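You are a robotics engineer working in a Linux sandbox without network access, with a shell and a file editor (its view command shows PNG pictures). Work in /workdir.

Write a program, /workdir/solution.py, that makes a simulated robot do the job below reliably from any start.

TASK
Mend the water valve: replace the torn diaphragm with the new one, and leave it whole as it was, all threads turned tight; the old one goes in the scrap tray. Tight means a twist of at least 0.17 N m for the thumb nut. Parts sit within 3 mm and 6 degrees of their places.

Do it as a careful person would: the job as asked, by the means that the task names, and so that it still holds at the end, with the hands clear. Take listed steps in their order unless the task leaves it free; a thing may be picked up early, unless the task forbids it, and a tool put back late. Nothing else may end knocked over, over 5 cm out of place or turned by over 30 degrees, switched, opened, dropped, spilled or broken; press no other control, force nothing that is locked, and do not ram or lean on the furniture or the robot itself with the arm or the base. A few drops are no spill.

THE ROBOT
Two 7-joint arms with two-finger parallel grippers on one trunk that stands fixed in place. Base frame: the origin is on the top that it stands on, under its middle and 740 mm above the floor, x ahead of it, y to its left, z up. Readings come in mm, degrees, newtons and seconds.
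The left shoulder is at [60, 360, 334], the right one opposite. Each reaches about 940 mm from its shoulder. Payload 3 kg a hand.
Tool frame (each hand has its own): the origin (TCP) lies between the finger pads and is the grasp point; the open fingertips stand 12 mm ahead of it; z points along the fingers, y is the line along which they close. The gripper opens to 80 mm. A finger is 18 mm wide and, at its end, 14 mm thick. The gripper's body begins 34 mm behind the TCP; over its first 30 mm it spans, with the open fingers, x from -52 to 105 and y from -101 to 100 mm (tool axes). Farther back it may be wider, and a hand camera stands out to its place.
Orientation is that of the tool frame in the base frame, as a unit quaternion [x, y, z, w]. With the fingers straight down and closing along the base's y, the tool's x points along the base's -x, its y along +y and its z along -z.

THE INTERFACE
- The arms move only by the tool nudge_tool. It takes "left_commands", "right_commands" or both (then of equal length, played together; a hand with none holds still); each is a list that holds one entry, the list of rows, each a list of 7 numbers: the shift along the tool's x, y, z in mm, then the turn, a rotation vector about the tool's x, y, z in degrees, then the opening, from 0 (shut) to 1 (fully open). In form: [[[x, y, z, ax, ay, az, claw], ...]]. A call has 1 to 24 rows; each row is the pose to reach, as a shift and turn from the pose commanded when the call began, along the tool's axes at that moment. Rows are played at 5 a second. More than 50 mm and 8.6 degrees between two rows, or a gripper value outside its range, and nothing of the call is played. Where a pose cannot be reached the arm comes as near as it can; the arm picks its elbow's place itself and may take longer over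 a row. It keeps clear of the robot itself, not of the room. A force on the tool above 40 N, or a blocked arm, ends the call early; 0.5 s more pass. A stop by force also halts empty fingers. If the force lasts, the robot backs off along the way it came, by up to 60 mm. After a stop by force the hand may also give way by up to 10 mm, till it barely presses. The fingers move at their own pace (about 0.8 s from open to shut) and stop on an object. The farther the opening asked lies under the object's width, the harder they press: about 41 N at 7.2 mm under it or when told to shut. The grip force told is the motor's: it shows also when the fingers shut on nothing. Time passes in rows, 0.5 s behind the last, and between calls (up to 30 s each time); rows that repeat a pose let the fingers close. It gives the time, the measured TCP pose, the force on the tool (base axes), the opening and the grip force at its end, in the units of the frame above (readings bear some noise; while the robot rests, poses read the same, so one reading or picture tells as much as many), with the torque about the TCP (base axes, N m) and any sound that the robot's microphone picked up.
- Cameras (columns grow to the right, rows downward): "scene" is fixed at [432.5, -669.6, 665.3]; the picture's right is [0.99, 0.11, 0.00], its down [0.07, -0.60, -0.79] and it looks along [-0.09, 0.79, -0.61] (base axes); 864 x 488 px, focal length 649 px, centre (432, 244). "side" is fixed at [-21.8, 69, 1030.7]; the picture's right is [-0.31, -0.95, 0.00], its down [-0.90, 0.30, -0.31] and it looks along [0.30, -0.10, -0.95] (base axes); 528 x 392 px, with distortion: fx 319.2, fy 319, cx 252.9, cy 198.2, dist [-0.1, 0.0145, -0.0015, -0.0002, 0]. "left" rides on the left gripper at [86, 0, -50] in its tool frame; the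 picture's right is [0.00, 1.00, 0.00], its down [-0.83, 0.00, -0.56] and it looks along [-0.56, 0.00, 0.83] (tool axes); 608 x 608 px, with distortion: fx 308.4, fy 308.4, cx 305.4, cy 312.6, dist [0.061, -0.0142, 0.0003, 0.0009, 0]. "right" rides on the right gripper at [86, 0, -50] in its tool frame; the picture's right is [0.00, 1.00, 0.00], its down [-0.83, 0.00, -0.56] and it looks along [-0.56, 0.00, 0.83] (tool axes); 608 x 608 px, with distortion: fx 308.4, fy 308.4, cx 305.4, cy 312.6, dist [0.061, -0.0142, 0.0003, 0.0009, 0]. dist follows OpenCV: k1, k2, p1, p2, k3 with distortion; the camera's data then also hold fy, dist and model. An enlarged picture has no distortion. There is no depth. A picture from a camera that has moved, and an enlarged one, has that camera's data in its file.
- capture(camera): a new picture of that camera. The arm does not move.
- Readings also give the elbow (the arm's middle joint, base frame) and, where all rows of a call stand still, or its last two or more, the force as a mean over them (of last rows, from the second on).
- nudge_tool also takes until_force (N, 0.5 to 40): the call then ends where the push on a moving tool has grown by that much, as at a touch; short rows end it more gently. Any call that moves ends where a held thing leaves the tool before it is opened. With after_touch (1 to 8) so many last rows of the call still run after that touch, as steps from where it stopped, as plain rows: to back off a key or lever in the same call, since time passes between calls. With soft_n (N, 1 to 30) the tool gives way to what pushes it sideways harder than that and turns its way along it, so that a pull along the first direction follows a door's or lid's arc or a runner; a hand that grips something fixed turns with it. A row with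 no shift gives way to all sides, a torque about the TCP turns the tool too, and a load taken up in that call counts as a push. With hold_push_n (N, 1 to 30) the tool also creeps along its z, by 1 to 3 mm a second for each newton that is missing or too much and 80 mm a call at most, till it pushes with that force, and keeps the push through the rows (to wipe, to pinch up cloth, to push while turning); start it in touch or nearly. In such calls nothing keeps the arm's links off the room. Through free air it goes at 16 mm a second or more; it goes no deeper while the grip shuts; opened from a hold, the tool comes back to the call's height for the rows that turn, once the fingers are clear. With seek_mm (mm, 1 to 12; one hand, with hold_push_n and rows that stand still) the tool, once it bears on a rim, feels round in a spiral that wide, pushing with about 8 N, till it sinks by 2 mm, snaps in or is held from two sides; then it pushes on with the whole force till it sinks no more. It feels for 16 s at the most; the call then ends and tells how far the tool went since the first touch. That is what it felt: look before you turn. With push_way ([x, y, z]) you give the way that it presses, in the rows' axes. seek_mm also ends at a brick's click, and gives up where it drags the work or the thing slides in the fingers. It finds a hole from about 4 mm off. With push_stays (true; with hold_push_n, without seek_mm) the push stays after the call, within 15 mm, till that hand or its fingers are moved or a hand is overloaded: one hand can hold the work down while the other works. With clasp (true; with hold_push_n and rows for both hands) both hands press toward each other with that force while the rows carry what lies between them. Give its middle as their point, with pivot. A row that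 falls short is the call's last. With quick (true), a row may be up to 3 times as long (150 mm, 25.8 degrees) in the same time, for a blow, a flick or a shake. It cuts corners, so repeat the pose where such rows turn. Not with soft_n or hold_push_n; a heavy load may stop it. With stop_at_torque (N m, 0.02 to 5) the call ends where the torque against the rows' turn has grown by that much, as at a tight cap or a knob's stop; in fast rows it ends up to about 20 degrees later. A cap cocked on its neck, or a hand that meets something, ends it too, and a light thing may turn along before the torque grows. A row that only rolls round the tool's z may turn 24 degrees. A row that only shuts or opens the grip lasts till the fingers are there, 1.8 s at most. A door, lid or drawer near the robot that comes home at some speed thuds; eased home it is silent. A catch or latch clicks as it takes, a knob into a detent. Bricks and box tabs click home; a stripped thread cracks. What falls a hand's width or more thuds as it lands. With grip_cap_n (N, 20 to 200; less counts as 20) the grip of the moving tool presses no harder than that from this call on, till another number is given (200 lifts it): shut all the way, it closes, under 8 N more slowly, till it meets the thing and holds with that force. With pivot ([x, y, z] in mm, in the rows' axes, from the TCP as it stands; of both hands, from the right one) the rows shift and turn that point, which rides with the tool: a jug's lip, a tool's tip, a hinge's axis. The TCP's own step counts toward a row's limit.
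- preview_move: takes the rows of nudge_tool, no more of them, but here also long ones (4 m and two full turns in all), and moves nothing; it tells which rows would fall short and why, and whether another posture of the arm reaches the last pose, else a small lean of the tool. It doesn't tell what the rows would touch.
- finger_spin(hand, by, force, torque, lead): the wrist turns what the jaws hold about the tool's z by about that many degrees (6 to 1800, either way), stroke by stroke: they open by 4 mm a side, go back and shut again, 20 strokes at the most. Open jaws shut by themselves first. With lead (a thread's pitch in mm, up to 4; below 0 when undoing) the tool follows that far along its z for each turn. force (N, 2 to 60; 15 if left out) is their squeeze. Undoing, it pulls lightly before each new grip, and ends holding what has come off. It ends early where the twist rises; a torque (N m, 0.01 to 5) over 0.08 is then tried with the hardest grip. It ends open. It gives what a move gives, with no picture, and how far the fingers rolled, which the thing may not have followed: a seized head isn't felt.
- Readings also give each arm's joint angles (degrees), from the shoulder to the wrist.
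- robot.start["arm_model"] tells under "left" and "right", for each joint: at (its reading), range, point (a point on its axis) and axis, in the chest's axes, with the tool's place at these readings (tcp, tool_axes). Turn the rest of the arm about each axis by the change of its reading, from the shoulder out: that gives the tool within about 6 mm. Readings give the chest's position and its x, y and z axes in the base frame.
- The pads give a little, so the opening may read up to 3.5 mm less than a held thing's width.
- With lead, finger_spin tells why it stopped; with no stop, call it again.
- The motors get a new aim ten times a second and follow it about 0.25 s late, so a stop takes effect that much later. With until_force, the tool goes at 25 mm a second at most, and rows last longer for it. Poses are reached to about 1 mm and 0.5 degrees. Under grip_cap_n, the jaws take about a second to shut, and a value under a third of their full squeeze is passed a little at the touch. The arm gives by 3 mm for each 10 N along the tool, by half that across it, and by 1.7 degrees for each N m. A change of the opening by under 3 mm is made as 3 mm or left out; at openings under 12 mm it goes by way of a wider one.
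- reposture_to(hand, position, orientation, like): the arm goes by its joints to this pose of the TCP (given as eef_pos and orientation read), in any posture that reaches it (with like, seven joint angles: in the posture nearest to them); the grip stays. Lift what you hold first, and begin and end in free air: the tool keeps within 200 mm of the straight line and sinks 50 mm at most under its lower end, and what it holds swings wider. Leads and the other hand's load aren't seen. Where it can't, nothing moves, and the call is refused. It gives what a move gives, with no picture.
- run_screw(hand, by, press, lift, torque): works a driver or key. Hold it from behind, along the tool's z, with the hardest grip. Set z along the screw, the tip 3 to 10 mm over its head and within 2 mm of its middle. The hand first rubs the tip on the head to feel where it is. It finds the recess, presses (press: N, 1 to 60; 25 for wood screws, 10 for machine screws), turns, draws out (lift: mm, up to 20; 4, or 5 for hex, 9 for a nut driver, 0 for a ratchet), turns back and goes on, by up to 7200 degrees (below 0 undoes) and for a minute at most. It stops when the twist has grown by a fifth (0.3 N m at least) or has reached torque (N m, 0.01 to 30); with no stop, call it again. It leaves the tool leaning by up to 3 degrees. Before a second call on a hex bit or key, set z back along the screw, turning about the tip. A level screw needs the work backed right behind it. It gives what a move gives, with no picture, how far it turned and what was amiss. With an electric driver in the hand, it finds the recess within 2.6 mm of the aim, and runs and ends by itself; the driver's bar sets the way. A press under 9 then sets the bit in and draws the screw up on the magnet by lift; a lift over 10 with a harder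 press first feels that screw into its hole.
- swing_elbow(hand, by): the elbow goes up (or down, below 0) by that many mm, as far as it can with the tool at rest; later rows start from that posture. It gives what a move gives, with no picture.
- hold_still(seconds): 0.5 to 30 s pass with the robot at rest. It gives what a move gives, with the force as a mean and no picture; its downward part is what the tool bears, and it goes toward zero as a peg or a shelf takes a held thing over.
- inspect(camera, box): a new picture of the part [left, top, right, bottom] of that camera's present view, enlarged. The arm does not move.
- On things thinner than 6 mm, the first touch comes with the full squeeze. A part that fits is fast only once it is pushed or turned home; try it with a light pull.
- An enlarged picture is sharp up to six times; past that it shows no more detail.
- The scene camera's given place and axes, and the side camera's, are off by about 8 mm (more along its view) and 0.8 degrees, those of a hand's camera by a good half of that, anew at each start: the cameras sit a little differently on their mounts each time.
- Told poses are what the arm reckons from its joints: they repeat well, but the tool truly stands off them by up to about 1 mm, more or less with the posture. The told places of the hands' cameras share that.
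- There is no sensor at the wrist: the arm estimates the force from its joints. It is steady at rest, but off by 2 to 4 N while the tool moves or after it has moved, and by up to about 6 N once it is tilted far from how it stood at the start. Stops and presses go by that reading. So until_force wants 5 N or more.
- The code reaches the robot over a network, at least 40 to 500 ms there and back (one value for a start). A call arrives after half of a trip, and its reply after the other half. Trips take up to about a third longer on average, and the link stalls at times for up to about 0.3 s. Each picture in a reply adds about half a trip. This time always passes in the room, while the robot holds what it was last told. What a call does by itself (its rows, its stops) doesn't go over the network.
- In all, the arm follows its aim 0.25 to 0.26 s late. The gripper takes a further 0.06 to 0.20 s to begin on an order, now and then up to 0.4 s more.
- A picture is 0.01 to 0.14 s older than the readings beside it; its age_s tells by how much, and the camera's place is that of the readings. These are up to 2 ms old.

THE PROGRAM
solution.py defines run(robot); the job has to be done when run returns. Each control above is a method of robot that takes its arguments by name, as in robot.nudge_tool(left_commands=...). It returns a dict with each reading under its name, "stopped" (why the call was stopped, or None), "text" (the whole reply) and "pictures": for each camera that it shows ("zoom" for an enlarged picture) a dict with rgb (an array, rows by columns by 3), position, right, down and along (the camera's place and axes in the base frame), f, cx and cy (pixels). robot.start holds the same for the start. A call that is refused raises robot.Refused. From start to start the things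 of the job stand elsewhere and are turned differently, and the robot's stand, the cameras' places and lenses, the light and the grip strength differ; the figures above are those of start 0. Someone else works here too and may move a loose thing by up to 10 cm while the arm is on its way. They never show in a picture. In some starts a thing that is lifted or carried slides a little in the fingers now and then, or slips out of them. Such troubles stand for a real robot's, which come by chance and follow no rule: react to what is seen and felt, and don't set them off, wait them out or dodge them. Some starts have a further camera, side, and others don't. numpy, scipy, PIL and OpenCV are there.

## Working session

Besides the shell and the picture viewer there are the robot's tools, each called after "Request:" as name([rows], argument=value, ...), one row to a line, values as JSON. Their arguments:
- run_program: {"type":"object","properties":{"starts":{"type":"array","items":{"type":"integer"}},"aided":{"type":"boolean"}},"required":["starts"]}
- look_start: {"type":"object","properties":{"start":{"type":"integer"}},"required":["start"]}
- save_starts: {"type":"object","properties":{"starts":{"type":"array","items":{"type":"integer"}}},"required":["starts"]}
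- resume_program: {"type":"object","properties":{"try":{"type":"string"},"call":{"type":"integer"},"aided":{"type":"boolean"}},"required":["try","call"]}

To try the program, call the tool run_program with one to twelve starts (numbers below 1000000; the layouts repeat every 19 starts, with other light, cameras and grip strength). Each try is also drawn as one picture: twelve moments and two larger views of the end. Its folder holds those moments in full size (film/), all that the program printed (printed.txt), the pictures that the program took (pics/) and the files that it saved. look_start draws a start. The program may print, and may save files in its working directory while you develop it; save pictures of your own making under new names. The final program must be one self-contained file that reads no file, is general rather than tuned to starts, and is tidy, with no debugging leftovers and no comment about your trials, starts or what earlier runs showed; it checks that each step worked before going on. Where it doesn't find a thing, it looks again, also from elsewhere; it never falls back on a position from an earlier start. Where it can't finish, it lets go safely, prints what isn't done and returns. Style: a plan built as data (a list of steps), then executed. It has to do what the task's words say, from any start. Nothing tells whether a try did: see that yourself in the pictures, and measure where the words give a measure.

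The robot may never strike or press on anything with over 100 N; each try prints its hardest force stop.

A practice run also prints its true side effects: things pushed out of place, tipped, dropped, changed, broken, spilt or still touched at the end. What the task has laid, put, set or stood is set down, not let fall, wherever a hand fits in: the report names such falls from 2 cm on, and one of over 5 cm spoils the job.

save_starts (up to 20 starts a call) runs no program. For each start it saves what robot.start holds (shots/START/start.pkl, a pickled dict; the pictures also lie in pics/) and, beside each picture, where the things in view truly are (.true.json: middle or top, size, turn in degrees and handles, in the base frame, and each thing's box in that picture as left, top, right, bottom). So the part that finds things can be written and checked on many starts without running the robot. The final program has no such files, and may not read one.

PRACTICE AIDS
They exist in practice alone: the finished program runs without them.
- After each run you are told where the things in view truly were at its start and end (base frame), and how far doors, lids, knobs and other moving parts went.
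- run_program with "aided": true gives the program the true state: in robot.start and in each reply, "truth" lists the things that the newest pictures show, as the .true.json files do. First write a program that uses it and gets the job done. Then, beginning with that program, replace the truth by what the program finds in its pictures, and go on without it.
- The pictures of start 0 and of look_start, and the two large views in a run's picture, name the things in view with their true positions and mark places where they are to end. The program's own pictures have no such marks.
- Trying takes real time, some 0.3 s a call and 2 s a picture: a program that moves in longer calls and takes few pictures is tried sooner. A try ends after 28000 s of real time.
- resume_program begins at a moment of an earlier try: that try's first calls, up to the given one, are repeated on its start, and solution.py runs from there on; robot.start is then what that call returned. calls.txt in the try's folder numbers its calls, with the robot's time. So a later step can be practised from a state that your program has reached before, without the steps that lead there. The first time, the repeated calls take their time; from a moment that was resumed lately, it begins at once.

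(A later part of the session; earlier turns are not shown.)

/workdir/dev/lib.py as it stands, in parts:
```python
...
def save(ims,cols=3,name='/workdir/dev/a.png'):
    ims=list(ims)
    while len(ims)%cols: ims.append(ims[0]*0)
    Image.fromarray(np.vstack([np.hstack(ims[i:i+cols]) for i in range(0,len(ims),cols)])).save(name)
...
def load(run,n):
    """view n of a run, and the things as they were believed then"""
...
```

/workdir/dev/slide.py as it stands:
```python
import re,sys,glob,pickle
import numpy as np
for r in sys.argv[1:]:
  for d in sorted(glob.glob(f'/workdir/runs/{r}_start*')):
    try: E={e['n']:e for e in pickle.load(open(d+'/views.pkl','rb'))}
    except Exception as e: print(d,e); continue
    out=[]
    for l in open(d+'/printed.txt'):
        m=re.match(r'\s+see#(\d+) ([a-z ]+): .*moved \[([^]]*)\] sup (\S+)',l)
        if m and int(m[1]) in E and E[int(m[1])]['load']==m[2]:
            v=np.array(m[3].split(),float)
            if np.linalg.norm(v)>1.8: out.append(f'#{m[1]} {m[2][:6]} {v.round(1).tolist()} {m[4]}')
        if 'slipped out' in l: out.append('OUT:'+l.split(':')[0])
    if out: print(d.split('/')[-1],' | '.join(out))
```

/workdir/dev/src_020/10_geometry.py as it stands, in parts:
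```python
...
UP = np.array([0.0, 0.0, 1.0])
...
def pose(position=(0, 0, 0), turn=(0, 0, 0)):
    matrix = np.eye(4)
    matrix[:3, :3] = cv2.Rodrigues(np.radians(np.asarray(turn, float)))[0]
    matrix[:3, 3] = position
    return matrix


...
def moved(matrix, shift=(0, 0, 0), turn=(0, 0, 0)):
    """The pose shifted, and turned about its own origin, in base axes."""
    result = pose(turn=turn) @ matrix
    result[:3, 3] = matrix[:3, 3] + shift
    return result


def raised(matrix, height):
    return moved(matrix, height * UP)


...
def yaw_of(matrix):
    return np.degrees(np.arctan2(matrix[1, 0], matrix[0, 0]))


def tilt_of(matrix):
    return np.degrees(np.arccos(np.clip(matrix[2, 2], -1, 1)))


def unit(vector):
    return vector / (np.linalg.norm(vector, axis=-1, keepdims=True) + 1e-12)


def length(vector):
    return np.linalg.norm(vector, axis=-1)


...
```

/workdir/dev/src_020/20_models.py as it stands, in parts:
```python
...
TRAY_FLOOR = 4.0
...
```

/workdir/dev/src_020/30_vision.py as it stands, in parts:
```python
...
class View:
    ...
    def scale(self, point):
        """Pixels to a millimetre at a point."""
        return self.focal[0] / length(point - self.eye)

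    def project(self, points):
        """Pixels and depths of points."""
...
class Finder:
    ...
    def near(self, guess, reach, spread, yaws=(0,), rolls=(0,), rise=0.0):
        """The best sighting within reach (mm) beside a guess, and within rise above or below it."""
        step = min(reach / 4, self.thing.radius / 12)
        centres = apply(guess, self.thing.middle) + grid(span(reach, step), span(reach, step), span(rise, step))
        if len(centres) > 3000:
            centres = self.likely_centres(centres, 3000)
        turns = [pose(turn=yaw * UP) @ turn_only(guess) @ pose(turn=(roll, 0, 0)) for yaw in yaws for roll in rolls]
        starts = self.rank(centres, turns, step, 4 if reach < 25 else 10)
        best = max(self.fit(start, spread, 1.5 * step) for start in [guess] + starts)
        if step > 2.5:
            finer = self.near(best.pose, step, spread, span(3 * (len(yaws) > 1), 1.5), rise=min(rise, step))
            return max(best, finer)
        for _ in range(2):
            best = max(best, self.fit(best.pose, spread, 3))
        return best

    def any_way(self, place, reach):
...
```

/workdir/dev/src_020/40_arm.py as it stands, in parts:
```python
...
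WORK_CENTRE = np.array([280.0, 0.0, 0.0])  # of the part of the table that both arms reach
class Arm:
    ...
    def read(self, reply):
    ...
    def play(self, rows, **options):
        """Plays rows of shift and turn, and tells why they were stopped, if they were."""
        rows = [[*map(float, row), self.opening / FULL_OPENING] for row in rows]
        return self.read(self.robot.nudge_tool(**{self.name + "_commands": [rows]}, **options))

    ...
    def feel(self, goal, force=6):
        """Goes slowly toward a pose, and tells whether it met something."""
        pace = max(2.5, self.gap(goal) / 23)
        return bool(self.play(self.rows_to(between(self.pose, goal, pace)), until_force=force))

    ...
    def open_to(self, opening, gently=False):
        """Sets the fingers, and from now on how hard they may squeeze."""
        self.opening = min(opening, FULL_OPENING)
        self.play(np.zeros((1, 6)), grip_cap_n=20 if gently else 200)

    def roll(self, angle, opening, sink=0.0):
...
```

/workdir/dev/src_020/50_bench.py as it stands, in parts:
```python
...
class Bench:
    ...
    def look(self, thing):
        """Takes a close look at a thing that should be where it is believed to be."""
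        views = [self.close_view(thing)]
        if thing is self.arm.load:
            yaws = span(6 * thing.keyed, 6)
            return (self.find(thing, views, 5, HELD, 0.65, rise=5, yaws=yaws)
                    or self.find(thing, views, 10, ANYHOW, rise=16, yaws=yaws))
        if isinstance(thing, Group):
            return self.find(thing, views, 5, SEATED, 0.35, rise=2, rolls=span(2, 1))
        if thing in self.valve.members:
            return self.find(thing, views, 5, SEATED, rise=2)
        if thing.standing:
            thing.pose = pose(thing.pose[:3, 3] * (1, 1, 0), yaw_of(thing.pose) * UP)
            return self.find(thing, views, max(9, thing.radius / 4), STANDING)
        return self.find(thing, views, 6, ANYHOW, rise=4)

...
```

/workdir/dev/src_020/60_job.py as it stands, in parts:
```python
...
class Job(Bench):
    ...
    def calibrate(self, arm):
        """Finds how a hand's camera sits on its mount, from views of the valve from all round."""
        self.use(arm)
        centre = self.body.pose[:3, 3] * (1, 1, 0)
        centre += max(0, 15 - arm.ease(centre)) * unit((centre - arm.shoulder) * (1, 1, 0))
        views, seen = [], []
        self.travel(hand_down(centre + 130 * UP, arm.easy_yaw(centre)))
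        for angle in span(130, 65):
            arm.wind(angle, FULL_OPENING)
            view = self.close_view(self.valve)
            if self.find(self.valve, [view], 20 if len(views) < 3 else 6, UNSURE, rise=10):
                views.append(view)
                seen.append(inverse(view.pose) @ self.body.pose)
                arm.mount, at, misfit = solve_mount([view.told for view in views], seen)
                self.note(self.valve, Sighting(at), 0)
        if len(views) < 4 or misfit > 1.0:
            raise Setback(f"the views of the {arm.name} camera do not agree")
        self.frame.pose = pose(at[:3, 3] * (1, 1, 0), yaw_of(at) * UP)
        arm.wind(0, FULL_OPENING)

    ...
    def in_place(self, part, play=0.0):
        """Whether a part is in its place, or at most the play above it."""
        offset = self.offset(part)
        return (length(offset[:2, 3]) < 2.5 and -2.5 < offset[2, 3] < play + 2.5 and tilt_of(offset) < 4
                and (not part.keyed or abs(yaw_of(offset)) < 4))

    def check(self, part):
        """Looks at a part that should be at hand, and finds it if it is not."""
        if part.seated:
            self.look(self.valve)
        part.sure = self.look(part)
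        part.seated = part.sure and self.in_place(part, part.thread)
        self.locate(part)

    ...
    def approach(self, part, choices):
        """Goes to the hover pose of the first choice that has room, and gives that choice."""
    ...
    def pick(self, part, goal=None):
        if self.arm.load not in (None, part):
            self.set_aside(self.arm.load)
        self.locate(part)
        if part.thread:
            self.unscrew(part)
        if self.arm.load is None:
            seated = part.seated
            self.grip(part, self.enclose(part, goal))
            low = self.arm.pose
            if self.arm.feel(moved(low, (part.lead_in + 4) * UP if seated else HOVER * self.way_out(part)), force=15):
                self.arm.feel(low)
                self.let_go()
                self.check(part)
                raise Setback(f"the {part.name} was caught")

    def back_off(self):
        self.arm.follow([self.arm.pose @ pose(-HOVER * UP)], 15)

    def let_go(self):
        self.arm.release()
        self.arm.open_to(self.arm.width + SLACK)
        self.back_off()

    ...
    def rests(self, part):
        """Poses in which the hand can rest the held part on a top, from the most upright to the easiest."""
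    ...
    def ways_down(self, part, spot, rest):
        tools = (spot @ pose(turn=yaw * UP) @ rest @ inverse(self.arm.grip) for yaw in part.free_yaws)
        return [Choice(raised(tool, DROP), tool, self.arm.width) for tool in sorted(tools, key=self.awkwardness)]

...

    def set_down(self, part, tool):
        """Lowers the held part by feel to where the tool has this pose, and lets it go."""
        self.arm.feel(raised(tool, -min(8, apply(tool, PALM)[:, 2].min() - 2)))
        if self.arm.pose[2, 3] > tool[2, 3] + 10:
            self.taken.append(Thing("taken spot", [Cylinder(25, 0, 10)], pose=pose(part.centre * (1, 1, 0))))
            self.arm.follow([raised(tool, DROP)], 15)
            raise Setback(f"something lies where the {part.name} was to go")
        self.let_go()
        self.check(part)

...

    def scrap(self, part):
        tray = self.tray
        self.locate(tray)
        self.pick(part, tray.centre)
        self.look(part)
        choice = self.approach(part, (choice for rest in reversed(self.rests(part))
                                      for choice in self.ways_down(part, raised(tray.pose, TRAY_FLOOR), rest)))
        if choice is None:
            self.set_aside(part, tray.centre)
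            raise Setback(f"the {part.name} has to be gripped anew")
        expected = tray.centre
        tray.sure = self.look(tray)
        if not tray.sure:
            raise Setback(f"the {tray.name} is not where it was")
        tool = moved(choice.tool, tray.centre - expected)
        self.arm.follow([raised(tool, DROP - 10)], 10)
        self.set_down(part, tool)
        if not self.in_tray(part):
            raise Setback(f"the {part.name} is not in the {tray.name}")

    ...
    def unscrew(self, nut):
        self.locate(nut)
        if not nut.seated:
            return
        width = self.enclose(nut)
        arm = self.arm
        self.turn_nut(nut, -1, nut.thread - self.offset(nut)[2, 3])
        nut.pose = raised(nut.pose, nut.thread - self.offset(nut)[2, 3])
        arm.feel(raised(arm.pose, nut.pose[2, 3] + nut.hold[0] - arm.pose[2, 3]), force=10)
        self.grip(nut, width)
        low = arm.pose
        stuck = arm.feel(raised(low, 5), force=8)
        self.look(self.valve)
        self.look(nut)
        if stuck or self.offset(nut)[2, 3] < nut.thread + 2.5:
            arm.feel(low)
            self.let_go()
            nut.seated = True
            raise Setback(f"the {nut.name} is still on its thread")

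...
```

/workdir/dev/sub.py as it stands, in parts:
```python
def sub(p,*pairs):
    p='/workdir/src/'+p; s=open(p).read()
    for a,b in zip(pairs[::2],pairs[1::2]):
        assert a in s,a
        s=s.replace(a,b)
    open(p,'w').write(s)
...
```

```bash
cd /workdir; cat > dev/e.py <<'EOF'
from sub import *
sub('10_geometry.py',
'''def unit(vector):''','''def grounded(matrix):
    """The pose set upright on the table."""
    return pose(matrix[:3, 3] * (1, 1, 0), yaw_of(matrix) * UP)


def unit(vector):''')
sub('50_bench.py','''thing.pose = pose(thing.pose[:3, 3] * (1, 1, 0), yaw_of(thing.pose) * UP)''','''thing.pose = grounded(thing.pose)''')
sub('40_arm.py','''        self.play(np.zeros((1, 6)), grip_cap_n=20 if gently else 200)
''','''        for _ in range(2):
            if not self.play(np.zeros((1, 6)), grip_cap_n=20 if gently else 200):
                break
''')
sub('60_job.py',
'''self.frame.pose = pose(at[:3, 3] * (1, 1, 0), yaw_of(at) * UP)''','''self.frame.pose = grounded(at)''',
'''        """Whether a part is in its place, or at most the play above it."""
        offset = self.offset(part)
        return (length(offset[:2, 3]) < 2.5 and -2.5 < offset[2, 3] < play + 2.5 and tilt_of(offset) < 4
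                and (not part.keyed or abs(yaw_of(offset)) < 4))
''','''        """Whether a part is in its place, or at most the play above it.

        A hard part cannot get that low unless it is centred, so it may seem to be farther aside than a soft one.
        """
        offset = self.offset(part)
        return (length(offset[:2, 3]) < (2.5 if part.soft else 5) and -2.5 < offset[2, 3] < play + 2.5
                and tilt_of(offset) < 4 and (not part.keyed or abs(yaw_of(offset)) < 4))
''',
'''    def set_down(self, part, tool):
        """Lowers the held part by feel to where the tool has this pose, and lets it go."""
''','''    def set_down(self, part, tool, floor=0.0):
        """Lowers the held part by feel onto a floor, to where the tool has this pose, and lets it go."""
''',
'''        self.let_go()
        self.check(part)

    def set_aside''','''        self.let_go()
        if tilt_of(part.pose) < part.tipping:
            part.pose = raised(grounded(part.pose), floor)
        self.check(part)

    def set_aside''',
'''    def scrap(self, part):
''','''    def tray_spots(self):
        """The middle of the tray's floor, then poses that lean toward the middle of the table to give the arm room."""
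        way = unit((WORK_CENTRE - self.tray.centre) * (1, 1, 0))
        return [moved(self.tray.pose, TRAY_FLOOR * UP + share * (8 * way + 9 * UP), share * 18 * np.cross(UP, way))
                for share in (0, 0.5, 1)]

    def scrap(self, part):
''',
'''        choice = self.approach(part, (choice for rest in reversed(self.rests(part))
                                      for choice in self.ways_down(part, raised(tray.pose, TRAY_FLOOR), rest)))
''','''        choice = self.approach(part, (choice for spot in self.tray_spots() for rest in reversed(self.rests(part))
                                      for choice in self.ways_down(part, spot, rest)))
''',
'''        self.set_down(part, tool)
        if not self.in_tray''','''        self.set_down(part, tool, TRAY_FLOOR)
        if not self.in_tray''',
'''stuck = arm.feel(raised(low, 5), force=8)''','''stuck = arm.feel(raised(low, 7), force=8)''')
EOF
cd dev && python e.py && cd .. && python dev/build.py && timeout 500 python dev/mock.py 12 18 2>&1 | tail -8
```

```text
1778 lines
The valve is mended.
12 rows 2689 calls 314 cpu 15 gap 95 first:l(280,-103)y180 first:l(280,-192)y-146 secon:l(280,1)y180 secon:l(280,84)y-35 cover:l(280,-51)y180 cover:l(388,36)y180 push :l(280,-51)y180 push :l(352,-192)y-0 torn :l(280,-51)y180 torn :l(213,-289)y166 new d:r(304,180)y180 new d:r(280,-51)y180 push :l(352,-192)y-0 push :l(280,-51)y180 cover:l(388,36)y180 cover:l(280,-51)y180 first:l(280,-192)y-150 first:l(280,-103)y180 first:l(280,-103)y180 secon:r(280,84)y135 secon:r(280,1)y-180 secon:r(280,1)y180 first:l(280,-103)y180
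The valve is mended.
18 rows 2769 calls 320 cpu 14 gap 60 first:l(280,-53)y180 first:l(280,-132)y-38 secon:r(280,51)y180 secon:r(280,132)y146 cover:r(280,-1)y180 cover:r(364,168)y180 push :r(280,-1)y180 push :r(208,144)y180 torn :l(280,-1)y180 torn :l(235,-288)y-174 new d:r(241,277)y180 new d:r(280,-1)y-180 push :r(208,144)y180 push :r(280,-1)y-180 cover:r(364,168)y180 cover:r(280,-1)y-180 first:l(280,-132)y-135 first:l(280,-53)y180 first:l(280,-53)y180 secon:r(280,132)y135 secon:r(280,51)y180 secon:r(280,51)y180 first:l(280,-53)y180
```

Request:
run_program(starts=[145,151,159,164,170,171,172,173,174,175,176,161])

```text
start 145: the program ran to its end; ended at 1503 s after 669 calls; force stops 0; side effects: none; picture: runs/022_start145/film.png
truly, at the start (base frame, mm): new diaphragm middle [304.0, 180.0, 8.0], turned 120.0 degrees; push plate middle [280.0, -51.0, 70.0], turned -90.0 degrees; valve cover middle [280.0, -51.0, 65.0], turned -90.0 degrees; thumb nut middle [280.0, 1.0, 67.0], turned -90.0 degrees; thumb nut middle [280.0, -103.0, 66.0], turned -90.0 degrees; cal scrap top [213.0, -289.0, 4.0], turned -104.0 degrees; leaflet middle [516.0, -167.0, 133.0], turned -109.0 degrees; scrap tray middle [213.0, -289.0, 11.0], turned -104.0 degrees; water valve body middle [280.0, -50.0, 35.0], turned -90.0 degrees
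truly, at the end (base frame, mm): new diaphragm middle [280.0, -52.0, 50.0], turned 119.0 degrees; push plate middle [281.0, -52.0, 70.0], turned -89.0 degrees; valve cover middle [280.0, -52.0, 65.0], turned -91.0 degrees; thumb nut middle [280.0, 1.0, 67.0], turned -179.0 degrees; thumb nut middle [280.0, -103.0, 66.0], turned 148.0 degrees; torn diaphragm middle [215.0, -284.0, 12.0], turned -90.0 degrees; cal scrap top [213.0, -289.0, 4.0], turned -104.0 degrees

start 151: the program ran to its end; ended at 1088 s after 608 calls; force stops 0; side effects: none; picture: runs/022_start151/film.png
truly, at the start (base frame, mm): new diaphragm middle [241.0, 277.0, 8.0], turned 133.0 degrees; push plate middle [280.0, -1.0, 70.0], turned -90.0 degrees; valve cover middle [280.0, -1.0, 65.0], turned -90.0 degrees; thumb nut middle [280.0, 51.0, 67.0], turned -90.0 degrees; thumb nut middle [280.0, -53.0, 66.0], turned -90.0 degrees; cal scrap top [235.0, -288.0, 4.0], turned -84.0 degrees; leaflet middle [483.0, -76.0, 133.0], turned -99.0 degrees; water valve body middle [280.0, 0.0, 35.0], turned -90.0 degrees
truly, at the end (base frame, mm): new diaphragm middle [280.0, -1.0, 50.0], turned 132.0 degrees; push plate middle [280.0, -1.0, 70.0], turned -91.0 degrees; valve cover middle [280.0, -1.0, 65.0], turned -90.0 degrees; thumb nut middle [280.0, 51.0, 67.0], turned 145.0 degrees; thumb nut middle [280.0, -53.0, 66.0], turned 78.0 degrees; torn diaphragm middle [237.0, -284.0, 12.0], turned -83.0 degrees; cal scrap top [235.0, -288.0, 4.0], turned -84.0 degrees

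start 159: the program ran to its end; ended at 1054 s after 580 calls; force stops 0; side effects: none; picture: runs/022_start159/film.png
truly, at the start (base frame, mm): new diaphragm middle [375.0, 160.0, 8.0], turned -87.0 degrees; push plate middle [280.0, -51.0, 70.0], turned -90.0 degrees; valve cover middle [280.0, -51.0, 65.0], turned -90.0 degrees; thumb nut middle [280.0, 1.0, 67.0], turned -90.0 degrees; thumb nut middle [280.0, -103.0, 66.0], turned -90.0 degrees; cal scrap top [250.0, -309.0, 4.0], turned -91.0 degrees; leaflet middle [563.0, -42.0, 133.0], turned -100.0 degrees; scrap tray middle [250.0, -309.0, 11.0], turned -91.0 degrees; water valve body middle [280.0, -50.0, 35.0], turned -90.0 degrees
truly, at the end (base frame, mm): new diaphragm middle [279.0, -49.0, 50.0], turned -87.0 degrees; push plate middle [280.0, -49.0, 70.0], turned -91.0 degrees; valve cover middle [279.0, -49.0, 65.0], turned -90.0 degrees; thumb nut middle [280.0, 3.0, 66.0], turned -31.0 degrees; thumb nut middle [279.0, -101.0, 67.0], turned 100.0 degrees; torn diaphragm middle [252.0, -309.0, 12.0], turned -91.0 degrees; cal scrap top [251.0, -310.0, 4.0], turned -91.0 degrees

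start 164: the simulator could not run this start; take another

start 170: the program ran to its end; ended at 1055 s after 631 calls; force stops 0; side effects: none; picture: runs/022_start170/film.png
truly, at the start (base frame, mm): new diaphragm middle [241.0, 277.0, 8.0], turned 133.0 degrees; valve cover middle [280.0, -1.0, 65.0], turned -90.0 degrees; thumb nut middle [280.0, 51.0, 67.0], turned -90.0 degrees; thumb nut middle [280.0, -53.0, 66.0], turned -90.0 degrees; cal scrap top [235.0, -288.0, 4.0], turned -84.0 degrees; leaflet middle [483.0, -76.0, 133.0], turned -99.0 degrees; scrap tray middle [235.0, -288.0, 11.0], turned -84.0 degrees; water valve body middle [280.0, 0.0, 35.0], turned -90.0 degrees
truly, at the end (base frame, mm): new diaphragm middle [281.0, -1.0, 50.0], turned 133.0 degrees; push plate middle [280.0, -1.0, 70.0], turned -89.0 degrees; valve cover middle [281.0, -1.0, 65.0], turned -90.0 degrees; thumb nut middle [280.0, 50.0, 67.0], turned -105.0 degrees; thumb nut middle [280.0, -54.0, 66.0], turned 81.0 degrees; torn diaphragm middle [237.0, -284.0, 12.0], turned -84.0 degrees; cal scrap top [235.0, -288.0, 4.0], turned -84.0 degrees

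start 171: the program ran to its end; ended at 1088 s after 555 calls; force stops 0; side effects: none; picture: runs/022_start171/film.png
truly, at the start (base frame, mm): new diaphragm middle [151.0, 239.0, 8.0], turned 88.0 degrees; push plate middle [230.0, 49.0, 70.0], turned -90.0 degrees; valve cover middle [230.0, 49.0, 65.0], turned -90.0 degrees; thumb nut middle [230.0, 101.0, 67.0], turned -90.0 degrees; thumb nut middle [230.0, -3.0, 66.0], turned -90.0 degrees; cal scrap top [247.0, -142.0, 4.0], turned -85.0 degrees; leaflet middle [501.0, 68.0, 133.0], turned -79.0 degrees
truly, at the end (base frame, mm): new diaphragm middle [230.0, 48.0, 50.0], turned 132.0 degrees; push plate middle [230.0, 48.0, 70.0], turned -90.0 degrees; valve cover middle [230.0, 48.0, 65.0], turned -90.0 degrees; thumb nut middle [230.0, 101.0, 67.0], turned 159.0 degrees; thumb nut middle [230.0, -3.0, 66.0], turned -117.0 degrees; torn diaphragm middle [248.0, -143.0, 12.0], turned -84.0 degrees; cal scrap top [247.0, -142.0, 4.0], turned -85.0 degrees

start 172: the program ran to its end; ended at 1036 s after 545 calls; force stops 0; side effects: none; picture: runs/022_start172/film.png
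truly, at the start (base frame, mm): new diaphragm middle [113.0, 212.0, 8.0], turned -49.0 degrees; valve cover middle [280.0, 99.0, 65.0], turned -90.0 degrees; thumb nut middle [280.0, 151.0, 67.0], turned -90.0 degrees; thumb nut middle [280.0, 47.0, 66.0], turned -90.0 degrees; cal scrap top [220.0, -168.0, 4.0], turned -115.0 degrees; leaflet middle [589.0, 102.0, 133.0], turned -73.0 degrees
truly, at the end (base frame, mm): new diaphragm middle [280.0, 99.0, 50.0], turned 36.0 degrees; push plate middle [280.0, 98.0, 70.0], turned -91.0 degrees; valve cover middle [280.0, 98.0, 65.0], turned -90.0 degrees; thumb nut middle [280.0, 151.0, 67.0], turned -129.0 degrees; thumb nut middle [280.0, 47.0, 66.0], turned -107.0 degrees; torn diaphragm middle [220.0, -169.0, 12.0], turned -86.0 degrees; cal scrap top [220.0, -168.0, 4.0], turned -115.0 degrees

start 173: the program ran to its end; ended at 1027 s after 534 calls; force stops 0; side effects: none; picture: runs/022_start173/film.png
truly, at the start (base frame, mm): new diaphragm middle [234.0, 245.0, 8.0], turned -116.0 degrees; push plate middle [280.0, 49.0, 70.0], turned -90.0 degrees; valve cover middle [280.0, 49.0, 65.0], turned -90.0 degrees; thumb nut middle [280.0, 101.0, 67.0], turned -90.0 degrees; thumb nut middle [280.0, -3.0, 66.0], turned -90.0 degrees; cal scrap top [239.0, -185.0, 4.0], turned -77.0 degrees; leaflet middle [592.0, -71.0, 133.0], turned -81.0 degrees; scrap tray middle [239.0, -185.0, 11.0], turned -77.0 degrees; water valve body middle [280.0, 50.0, 35.0], turned -90.0 degrees
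truly, at the end (base frame, mm): new diaphragm middle [281.0, 49.0, 50.0], turned -117.0 degrees; push plate middle [280.0, 47.0, 70.0], turned -90.0 degrees; valve cover middle [280.0, 48.0, 65.0], turned -91.0 degrees; thumb nut middle [280.0, 101.0, 67.0], turned 149.0 degrees; thumb nut middle [280.0, -3.0, 66.0], turned 87.0 degrees; torn diaphragm middle [240.0, -184.0, 12.0], turned -92.0 degrees; cal scrap top [239.0, -186.0, 4.0], turned -77.0 degrees

start 174: the program ran to its end; ended at 1084 s after 512 calls; force stops 0; side effects: none; picture: runs/022_start174/film.png
truly, at the start (base frame, mm): new diaphragm middle [245.0, 291.0, 8.0], turned -10.0 degrees; push plate middle [280.0, 99.0, 70.0], turned -90.0 degrees; valve cover middle [280.0, 99.0, 65.0], turned -90.0 degrees; thumb nut middle [280.0, 151.0, 67.0], turned -90.0 degrees; thumb nut middle [280.0, 47.0, 66.0], turned -90.0 degrees; cal scrap top [195.0, -171.0, 4.0], turned -128.0 degrees; leaflet middle [553.0, 19.0, 133.0], turned -75.0 degrees
truly, at the end (base frame, mm): new diaphragm middle [280.0, 99.0, 50.0], turned -10.0 degrees; push plate middle [280.0, 99.0, 70.0], turned -90.0 degrees; valve cover middle [281.0, 99.0, 65.0], turned -90.0 degrees; thumb nut middle [280.0, 151.0, 67.0], turned -124.0 degrees; thumb nut middle [280.0, 47.0, 66.0], turned -2.0 degrees; torn diaphragm middle [195.0, -172.0, 12.0], turned -84.0 degrees; cal scrap top [195.0, -172.0, 4.0], turned -128.0 degrees

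start 175: the program ran to its end; ended at 1045 s after 505 calls; force stops 0; side effects: none; picture: runs/022_start175/film.png
truly, at the start (base frame, mm): new diaphragm middle [289.0, 294.0, 8.0], turned -56.0 degrees; push plate middle [280.0, 99.0, 70.0], turned -90.0 degrees; valve cover middle [280.0, 99.0, 65.0], turned -90.0 degrees; thumb nut middle [280.0, 151.0, 67.0], turned -90.0 degrees; thumb nut middle [280.0, 47.0, 66.0], turned -90.0 degrees; leaflet middle [507.0, 222.0, 133.0], turned -93.0 degrees; water valve body middle [280.0, 100.0, 35.0], turned -90.0 degrees
truly, at the end (base frame, mm): new diaphragm middle [279.0, 99.0, 50.0], turned -57.0 degrees; push plate middle [279.0, 99.0, 70.0], turned -90.0 degrees; valve cover middle [279.0, 99.0, 65.0], turned -91.0 degrees; thumb nut middle [280.0, 150.0, 67.0], turned -117.0 degrees; thumb nut middle [279.0, 46.0, 66.0], turned -106.0 degrees; torn diaphragm middle [170.0, -158.0, 12.0], turned -88.0 degrees; cal scrap top [168.0, -157.0, 4.0], turned -89.0 degrees

start 176: the program ran to its end; ended at 968 s after 573 calls; force stops 0; side effects: none; picture: runs/022_start176/film.png
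truly, at the start (base frame, mm): new diaphragm middle [135.0, 194.0, 8.0], turned -103.0 degrees; valve cover middle [230.0, 49.0, 65.0], turned -90.0 degrees; thumb nut middle [230.0, 101.0, 67.0], turned -90.0 degrees; thumb nut middle [230.0, -3.0, 66.0], turned -90.0 degrees; cal scrap top [321.0, -196.0, 4.0], turned -117.0 degrees; leaflet middle [406.0, 162.0, 133.0], turned -89.0 degrees; scrap tray middle [321.0, -196.0, 11.0], turned -117.0 degrees
truly, at the end (base frame, mm): new diaphragm middle [230.0, 49.0, 50.0], turned 78.0 degrees; push plate middle [231.0, 49.0, 70.0], turned -89.0 degrees; valve cover middle [231.0, 49.0, 65.0], turned -90.0 degrees; thumb nut middle [230.0, 101.0, 67.0], turned -118.0 degrees; thumb nut middle [230.0, -3.0, 66.0], turned -114.0 degrees; torn diaphragm middle [323.0, -196.0, 12.0], turned -87.0 degrees; cal scrap top [322.0, -197.0, 4.0], turned -117.0 degrees

start 161: the program ran to its end; ended at 1022 s after 538 calls; force stops 0; side effects: none; picture: runs/022_start161/film.png
truly, at the start (base frame, mm): new diaphragm middle [114.0, 102.0, 8.0], turned 136.0 degrees; push plate middle [280.0, -1.0, 70.0], turned -90.0 degrees; valve cover middle [280.0, -1.0, 65.0], turned -90.0 degrees; thumb nut middle [280.0, 51.0, 67.0], turned -90.0 degrees; thumb nut middle [280.0, -53.0, 66.0], turned -90.0 degrees; cal scrap top [180.0, -189.0, 4.0], turned -112.0 degrees; leaflet middle [541.0, 8.0, 133.0], turned -77.0 degrees; water valve body middle [280.0, 0.0, 35.0], turned -90.0 degrees
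truly, at the end (base frame, mm): new diaphragm middle [280.0, -1.0, 50.0], turned -44.0 degrees; push plate middle [280.0, -2.0, 70.0], turned -83.0 degrees; valve cover middle [281.0, -2.0, 65.0], turned -90.0 degrees; thumb nut middle [280.0, 50.0, 67.0], turned -100.0 degrees; thumb nut middle [280.0, -54.0, 66.0], turned 74.0 degrees; torn diaphragm middle [181.0, -188.0, 12.0], turned -97.0 degrees; cal scrap top [180.0, -189.0, 4.0], turned -112.0 degrees
```

```bash
cd /workdir; dev/ev 022 '*' 160; ls runs | grep 022; ls runs/022_start164 2>/dev/null | head; python dev/slide.py 022 | tail -30
```

```text
--- 022_start145
set aside first nut: the first nut slipped out of the fingers
SCAN first nut|[106, 109, 112]|[280, -192, 20]|130| -> [ 280 -187 14] tilt 0 merit 0.81 truth None (13s)
fit first nut: the first nut is not where it was
SCAN first nut|[385, 388, 391]|[279, -193, 20]|130| -> [ 378 -234 14] tilt 180 merit 0.73 truth None (25s)
SCAN first nut|[422, 425, 428]|[389, 159, 20]|130| -> [378 157 11] tilt 75 merit 0.79 truth None (45s)
fit first nut: the first nut does not stand upright yet
The valve is mended.
END call 669 t 1502.7 wall 1803
--- 022_start151
The valve is mended.
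END call 608 t 1087.7 wall 1430
--- 022_start159
fit second nut: the second nut is not where it was
SCAN second nut|[410, 413, 416]|[279, 84, 20]|130| -> [239 84 14] tilt 180 merit 0.75 truth None (20s)
SCAN second nut|[439, 442, 445]|[342, 166, 20]|130| -> [347 157 11] tilt 75 merit 0.81 truth None (31s)
fit second nut: the second nut does not stand upright yet
The valve is mended.
END call 580 t 1053.7 wall 1388
--- 022_start161
The valve is mended.
END call 538 t 1021.7 wall 1321
--- 022_start170
The valve is mended.
END call 631 t 1054.7 wall 1362
--- 022_start171
The valve is mended.
END call 555 t 1087.8 wall 1368
--- 022_start172
fit new diaphragm: the new diaphragm is not where it was
SCAN new diaphragm|[232, 235, 238]|[114, 213, 20]|130| -> [ 46 177 8] tilt 0 merit 0.88 truth None (13s)
The valve is mended.
END call 545 t 1035.6 wall 1339
--- 022_start173
The valve is mended.
END call 534 t 1027 wall 1327
--- 022_start174
The valve is mended.
END call 512 t 1084.2 wall 1467
--- 022_start175
The valve is mended.
END call 505 t 1044.8 wall 1305
--- 022_start176
fit new diaphragm: the new diaphragm is not where it was
SCAN new diaphragm|[224, 229, 236]|[136, 194, 20]|130| -> [187 241 8] tilt 0 merit 0.84 truth None (17s)
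The valve is mended.
END call 573 t 967.6 wall 1302
022_start145
022_start151
022_start159
022_start161
022_start170
022_start171
022_start172
022_start173
022_start174
022_start175
022_start176
022_start145 OUT:set aside first nut
022_start170 #147 second [0.6, 2.1, -1.2] 0.83
022_start173 #137 second [-0.6, 1.9, -1.0] 0.82
022_start176 #136 second [0.4, 1.7, -1.7] 0.84 | #282 new di [1.4, -1.1, 0.4] 0.83
```

```bash
cd /workdir; cat dev/lib.py | head -60; ls runs/022_start159/pics | grep -E "^(40[0-9]|41[0-9]|42[0-9])_" | grep png | tr '\n' ' '; ls runs/022_start145/pics | grep -E "^(38[0-9]|39[0-9]|40[0-9])_" | grep png | tr '\n' ' '
```

```text
import glob,pickle,time,json,sys
from PIL import Image
exec(''.join(open(f).read() for f in sorted(glob.glob('/workdir/src/*.py'))))
np.set_printoptions(precision=2,suppress=True,linewidth=200)
def overlay(f,view,at,size=None):
    im=np.clip(view.image,0,255).astype(np.uint8).copy()
    px=max(2,.4*view.scale(at[:3,3]))
    P,n,g,s,c=f.match(view,at,px)
    for p,ok in zip(view.project(P)[0],(s>0)&(abs(g)<px/2)): cv2.circle(im,tuple(np.round(p*16).astype(int).tolist()),18,(0,255,0) if ok else (255,0,255),-1,cv2.LINE_AA,4)
    return im if size is None else cv2.resize(im,(size,size),interpolation=cv2.INTER_AREA)
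def save(ims,cols=3,name='/workdir/dev/a.png'):
    ims=list(ims)
    while len(ims)%cols: ims.append(ims[0]*0)
    Image.fromarray(np.vstack([np.hstack(ims[i:i+cols]) for i in range(0,len(ims),cols)])).save(name)
def ps(T): return f"{T[:3,3]} {turn_of(T)}"
def sh(tag,s): print(tag,ps(s.pose),'sup %.2f view %.2f'%(s.support,s.in_view))
def load(run,n):
    """view n of a run, and the things as they were believed then"""
    e=[e for e in pickle.load(open(f'/workdir/runs/{run}/views.pkl','rb'))]
    fs=[f for f in sorted(glob.glob(f'/workdir/runs/{run}/pics/*.png')) if '/000_' not in f][-len(e):]
    i=[x['n'] for x in e].index(n); e=e[i]; p=json.load(open(fs[i][:-3]+'json')); p['rgb']=np.array(Image.open(fs[i]).convert('RGB'))
    v=View(p,e['mount'],e['white'],[Thing('f',fingers(e['width'])+[HAND_BODY],pose=e['pose'])]); v.e=e; v.file=fs[i]
    T={t.name:t for t in [valve_body(),valve_frame(),leaflet(),scrap_tray(),valve_cover(),thumb_nut("first nut",-52),thumb_nut("second nut",52),push_plate(),diaphragm("torn diaphragm","grey",True),diaphragm("new diaphragm","red",False)]}
    for k,t in T.items(): t.pose,t.sure,t.seated=e['things'][k]
    T['robot']=robot_body([(60,360,334),(60,-360,334)]); T['robot'].sure=True
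    return v,T
def rest(T,th): return [t for t in T.values() if t.sure and t not in th.members]
def valve(T): return Group([T['valve body']]+[t for t in T.values() if getattr(t,'seated',0)])
401_zoom.png 402_zoom.png 382_zoom.png 383_zoom.png 391_zoom.png 392_zoom.png 396_zoom.png 409_zoom.png 
```

```bash
cd /workdir; cat > dev/t.py <<'EOF'
exec(open('/workdir/dev/lib.py').read())
ims=[]
for run,ns,c in (('022_start159',(410,413,416),(239,84,14)),('022_start145',(385,388,391),(378,-234,14))):
    for n in ns:
        v,T=load(run,n); x,y=v.project(np.array([c],float))[0][0].astype(int)
        im=np.clip(v.image,0,255).astype(np.uint8); im=np.pad(im,((60,60),(60,60),(0,0)))
        print(v.file,v.size,v.scale(np.array(c)))
        ims.append(cv2.resize(im[y:y+120,x:x+120],(400,400),interpolation=cv2.INTER_CUBIC))
save(ims)
EOF
python dev/t.py; dev/lb 022_start159 400 450 200 | grep -v preview
```

```text
/workdir/runs/022_start159/pics/459_zoom.png [608 608] 1.7991705185390443
/workdir/runs/022_start159/pics/462_zoom.png [608 608] 1.8361776277393262
/workdir/runs/022_start159/pics/465_zoom.png [608 608] 1.9732789271990872
/workdir/runs/022_start145/pics/434_zoom.png [608 608] 1.9658732800277066
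/workdir/runs/022_start145/pics/437_zoom.png [608 608] 1.7143412083284957
/workdir/runs/022_start145/pics/440_zoom.png [608 608] 1.539173392063202
 #400 repos l n1 [0] {'hand': 'left'} -> [449.8 410.3 345.1] yaw -37.8 lean 0.2 w 35.6 F [0 -2.3 -0.1] q [-6 -28 -1 145 0 63 -45] 
 #401 repos l n1 [0] {'hand': 'left'} -> [119.3 730.2 344.8] yaw 35.7 lean 0.2 w 35.6 F [0.1 -1.4 0.4] q [-81 -32 0 148 0 64 -45] 
 #402 repos r n1 [0] {'hand': 'right'} -> [450.5 -409.7 345.3] yaw 37.4 lean 0.2 w 21.4 F [0.5 -2.1 0.5] q [-7 -28 0 144 0 63 -45] 
 #403 repos r n1 [0] {'hand': 'right'} -> [279.7 0.2 345.3] yaw 103.4 lean 0.2 w 21.4 F [0.8 -1.0 1.4] q [59 -22 0 140 0 62 -45] 
 #405 r n17 [-81.1 -18.1 281.8 -0.1 -0.2 -32.0 0.3] -> [278.7 82.8 62.7] yaw 135.8 lean 0.2 w 21.4 F [-0.2 -0.2 1.4] q [62 21 2 138 -1 21 -71]
 see#406 second nut: [270.83 87.46 0. ] [ 0. 0.01 -179.58] moved [-8.51 3.94 0. ] sup 0.08 view 1.00
fit second nut: the second nut is not where it was
 #409 r n15 [-0.6 -0.8 -137.3 -0.1 0.2 -72.8 0.3] -> [279.2 83.7 200.4] yaw -151.4 lean 0.2 w 21.4 F [0.9 -0.7 -1.0] q [49 2 15 137 -1 40 -144]
 #412 r n19 [0 0.2 0.4 -0.2 0.2 99.9 0.3] -> [279.5 83.7 200.1] yaw 108.6 lean 0.2 w 21.4 F [1.5 -1.4 0.9] q [50 2 14 137 -1 40 -44]
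 #415 r n19 [0.1 0.2 0.1 -0.1 -0.1 99.9 0.3] -> [278.7 83.3 200.1] yaw 8.5 lean 0.3 w 21.4 F [1.0 -1.5 -0.4] q [51 2 13 137 -1 40 56]
 see#416 second nut: [239.26 84.04 -0.05] [-0. -0. 0.] moved [-40.08 0.52 -0.05] sup 0.28 view 1.00
 see#416 second nut: [270.98 9.58 54.41] [ 0.41 -1.29 0.99] moved [-6.35 6.95 -5.79] sup 0.05 view 1.00
SCAN second nut|[410 413 416]|[279.0 84.0 20.0]|130| -> [239. 84. 14.] tilt 180
 #419 r n24 [10.4 17.9 86.3 -11.1 17.2 -130 0.3] -> [266.4 99.5 113.1] yaw 139.3 lean 16.5 w 21.4 F [-0.1 -1.3 2.1] q [43 21 22 125 -2 50 -74]
 #420 r n16 [-6.1 -9.1 61.0 -7.9 -7.3 -85.0 0.3] -> [254.3 99.4 52.6] yaw -135.0 lean 26.0 w 21.4 F [-0.6 -2.1 2.4] q [31 37 33 117 -13 57 -152]
 see#421 second nut: [239.52 84.16 28.03] [179.97 0. -0.42] moved [ 0.21 0.23 -0.27] sup 0.86 view 1.00
 #422 r n1 [0 0 0 0 0 0 0.4] -> [254.3 99.4 52.6] yaw -135.1 lean 25.9 w 35.5 F [-0.5 -2.1 2.4] q [31 37 33 117 -13 57 -152]
 #423 r n2 [0.1 0.5 10.5 0 -0.3 -0.2 0.4] -> [251.2 95.3 43.2] yaw -134.6 lean 26.4 w 35.5 F [0.7 0.2 2.4] q [32 38 33 118 -14 56 -152]
 #424 r n12 [0.6 -0.2 29.8 0 0.1 0.2 0.4] {'until_force': 10} -> [242.5 86.8 16.5] yaw -134.6 lean 26.4 w 35.5 F [0.4 -1.3 1.9] q [33 40 31 119 -14 52 -151]
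 #425 r n1 [-0.3 -0.3 0.5 0.1 0.2 0.2 0.4] -> [241.9 86.7 16.0] yaw -135.2 lean 26.0 w 35.5 F [-0.2 -1.4 2.2] q [33 40 31 120 -14 52 -151]
 #426 r n1 [0 0 0 0 0 0 0.0] -> [241.7 86.7 15.9] yaw -135.2 lean 26.0 w 23.0 F [-0.5 -1.4 2.2] q [33 40 31 120 -14 52 -151]
 #427 r n17 [-17.6 -0.1 -35.9 0 0 0 0.0] {'until_force': 15} -> [241.8 86.9 56.2] yaw -135.1 lean 26.1 w 23.0 F [0.9 -1.5 -0.7] q [31 34 34 121 -12 55 -152]
 see#428 second nut: [239.73 84.42 68.58] [-179.86 -0.2 0.38] moved [0.12 0.04 0.24] sup 0.88 view 0.90
 #430 r n24 [58.9 -6.3 -31.5 9.6 -52.1 162.3 0.0] -> [284.7 138.1 59.0] yaw 52.2 lean 41.5 w 23.0 F [0.6 -3.5 1.5] q [41 35 16 116 40 51 -23]
 #431 r n12 [-51.3 -7.1 -38.4 -20.7 -4.7 82.2 0.0] -> [342.9 164.1 68.2] yaw -44.3 lean 47.9 w 23.0 F [0.3 -2.9 0.2] q [43 36 10 114 64 48 42]
 #432 r n23 [-41.7 0.5 38.5 0 0.1 0.1 0.0] {'until_force': 6} -> [342.8 165.1 18.9] yaw -44.7 lean 47.9 w 22.9 F [1.9 -3.5 2.0] q [42 43 10 111 66 46 39] row 22  the force on the tool change
 #433 r n1 [0 0 0 0 0 0 0.4] -> [342.7 165.2 18.8] yaw -44.7 lean 47.8 w 33.9 F [1.6 -3.2 1.7] q [42 43 11 111 66 46 39]
 #434 r n3 [0 0 -40 0 0 0 0.4] -> [364.0 144.2 45.9] yaw -44.7 lean 47.9 w 33.9 F [-0.1 -1.6 0.1] q [40 39 9 113 64 49 40]
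 see#435 second nut: [353.24 153.37 17.24] [-74.82 -74.82 -0.52] moved [ 1.14 -2.95 -1.98] sup 0.19 view 1.00
 #438 r n15 [134.8 -0.1 -80.7 21.3 -44.7 -48.3 0.4] -> [342.5 165.7 199.9] yaw 6.8 lean 0.2 w 33.9 F [0.8 -2.6 0.2] q [65 18 -3 116 2 47 54]
 #441 r n19 [0 0 -0.1 0.2 -0.2 -100 0.4] -> [342.8 166.0 200.1] yaw 107.1 lean 0.1 w 33.9 F [0.7 -1.5 1.5] q [53 18 9 116 -4 47 -43]
 #444 r n20 [0.2 0.4 0.1 0 0.1 -99.7 0.4] -> [342.6 165.6 199.8] yaw -153.6 lean 0.4 w 33.9 F [0.7 -1.6 0.1] q [41 19 22 116 -10 47 -138]
 see#445 second nut: [342.73 162.37 0.02] [-0. 0. 0.] moved [ 0.25 -3.36 0.02] sup 0.22 view 1.00
 see#445 second nut: [286.27 9. 54.46] [ 1.48 -6.42 0.83] moved [ 8.94 6.37 -5.74] sup 0.13 view 0.29
SCAN second nut|[439 442 445]|[342.0 166.0 20.0]|130| -> [347. 157. 11.] tilt 75
fit second nut: the second nut does not stand upright yet
 #448 r n19 [-12.0 -32.1 155.0 -29.4 40.1 70 0.4] -> [317.8 189.2 44.6] yaw 131.9 lean 46.6 w 33.9 F [-0.7 -3.5 0.3] q [80 50 -5 90 -36 73 -36]
 see#449 second nut: [356.61 147.7 7.73] [-71.23 -27.99 35.38] moved [0.29 0.37 0.61] sup 0.93 view 1.00
 #450 r n1 [0 0 0 0 0 0 0.4] -> [317.8 189.2 44.6] yaw 132.0 lean 46.6 w 33.9 F [-0.6 -3.0 0.7] q [80 50 -5 90 -36 73 -36]
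```

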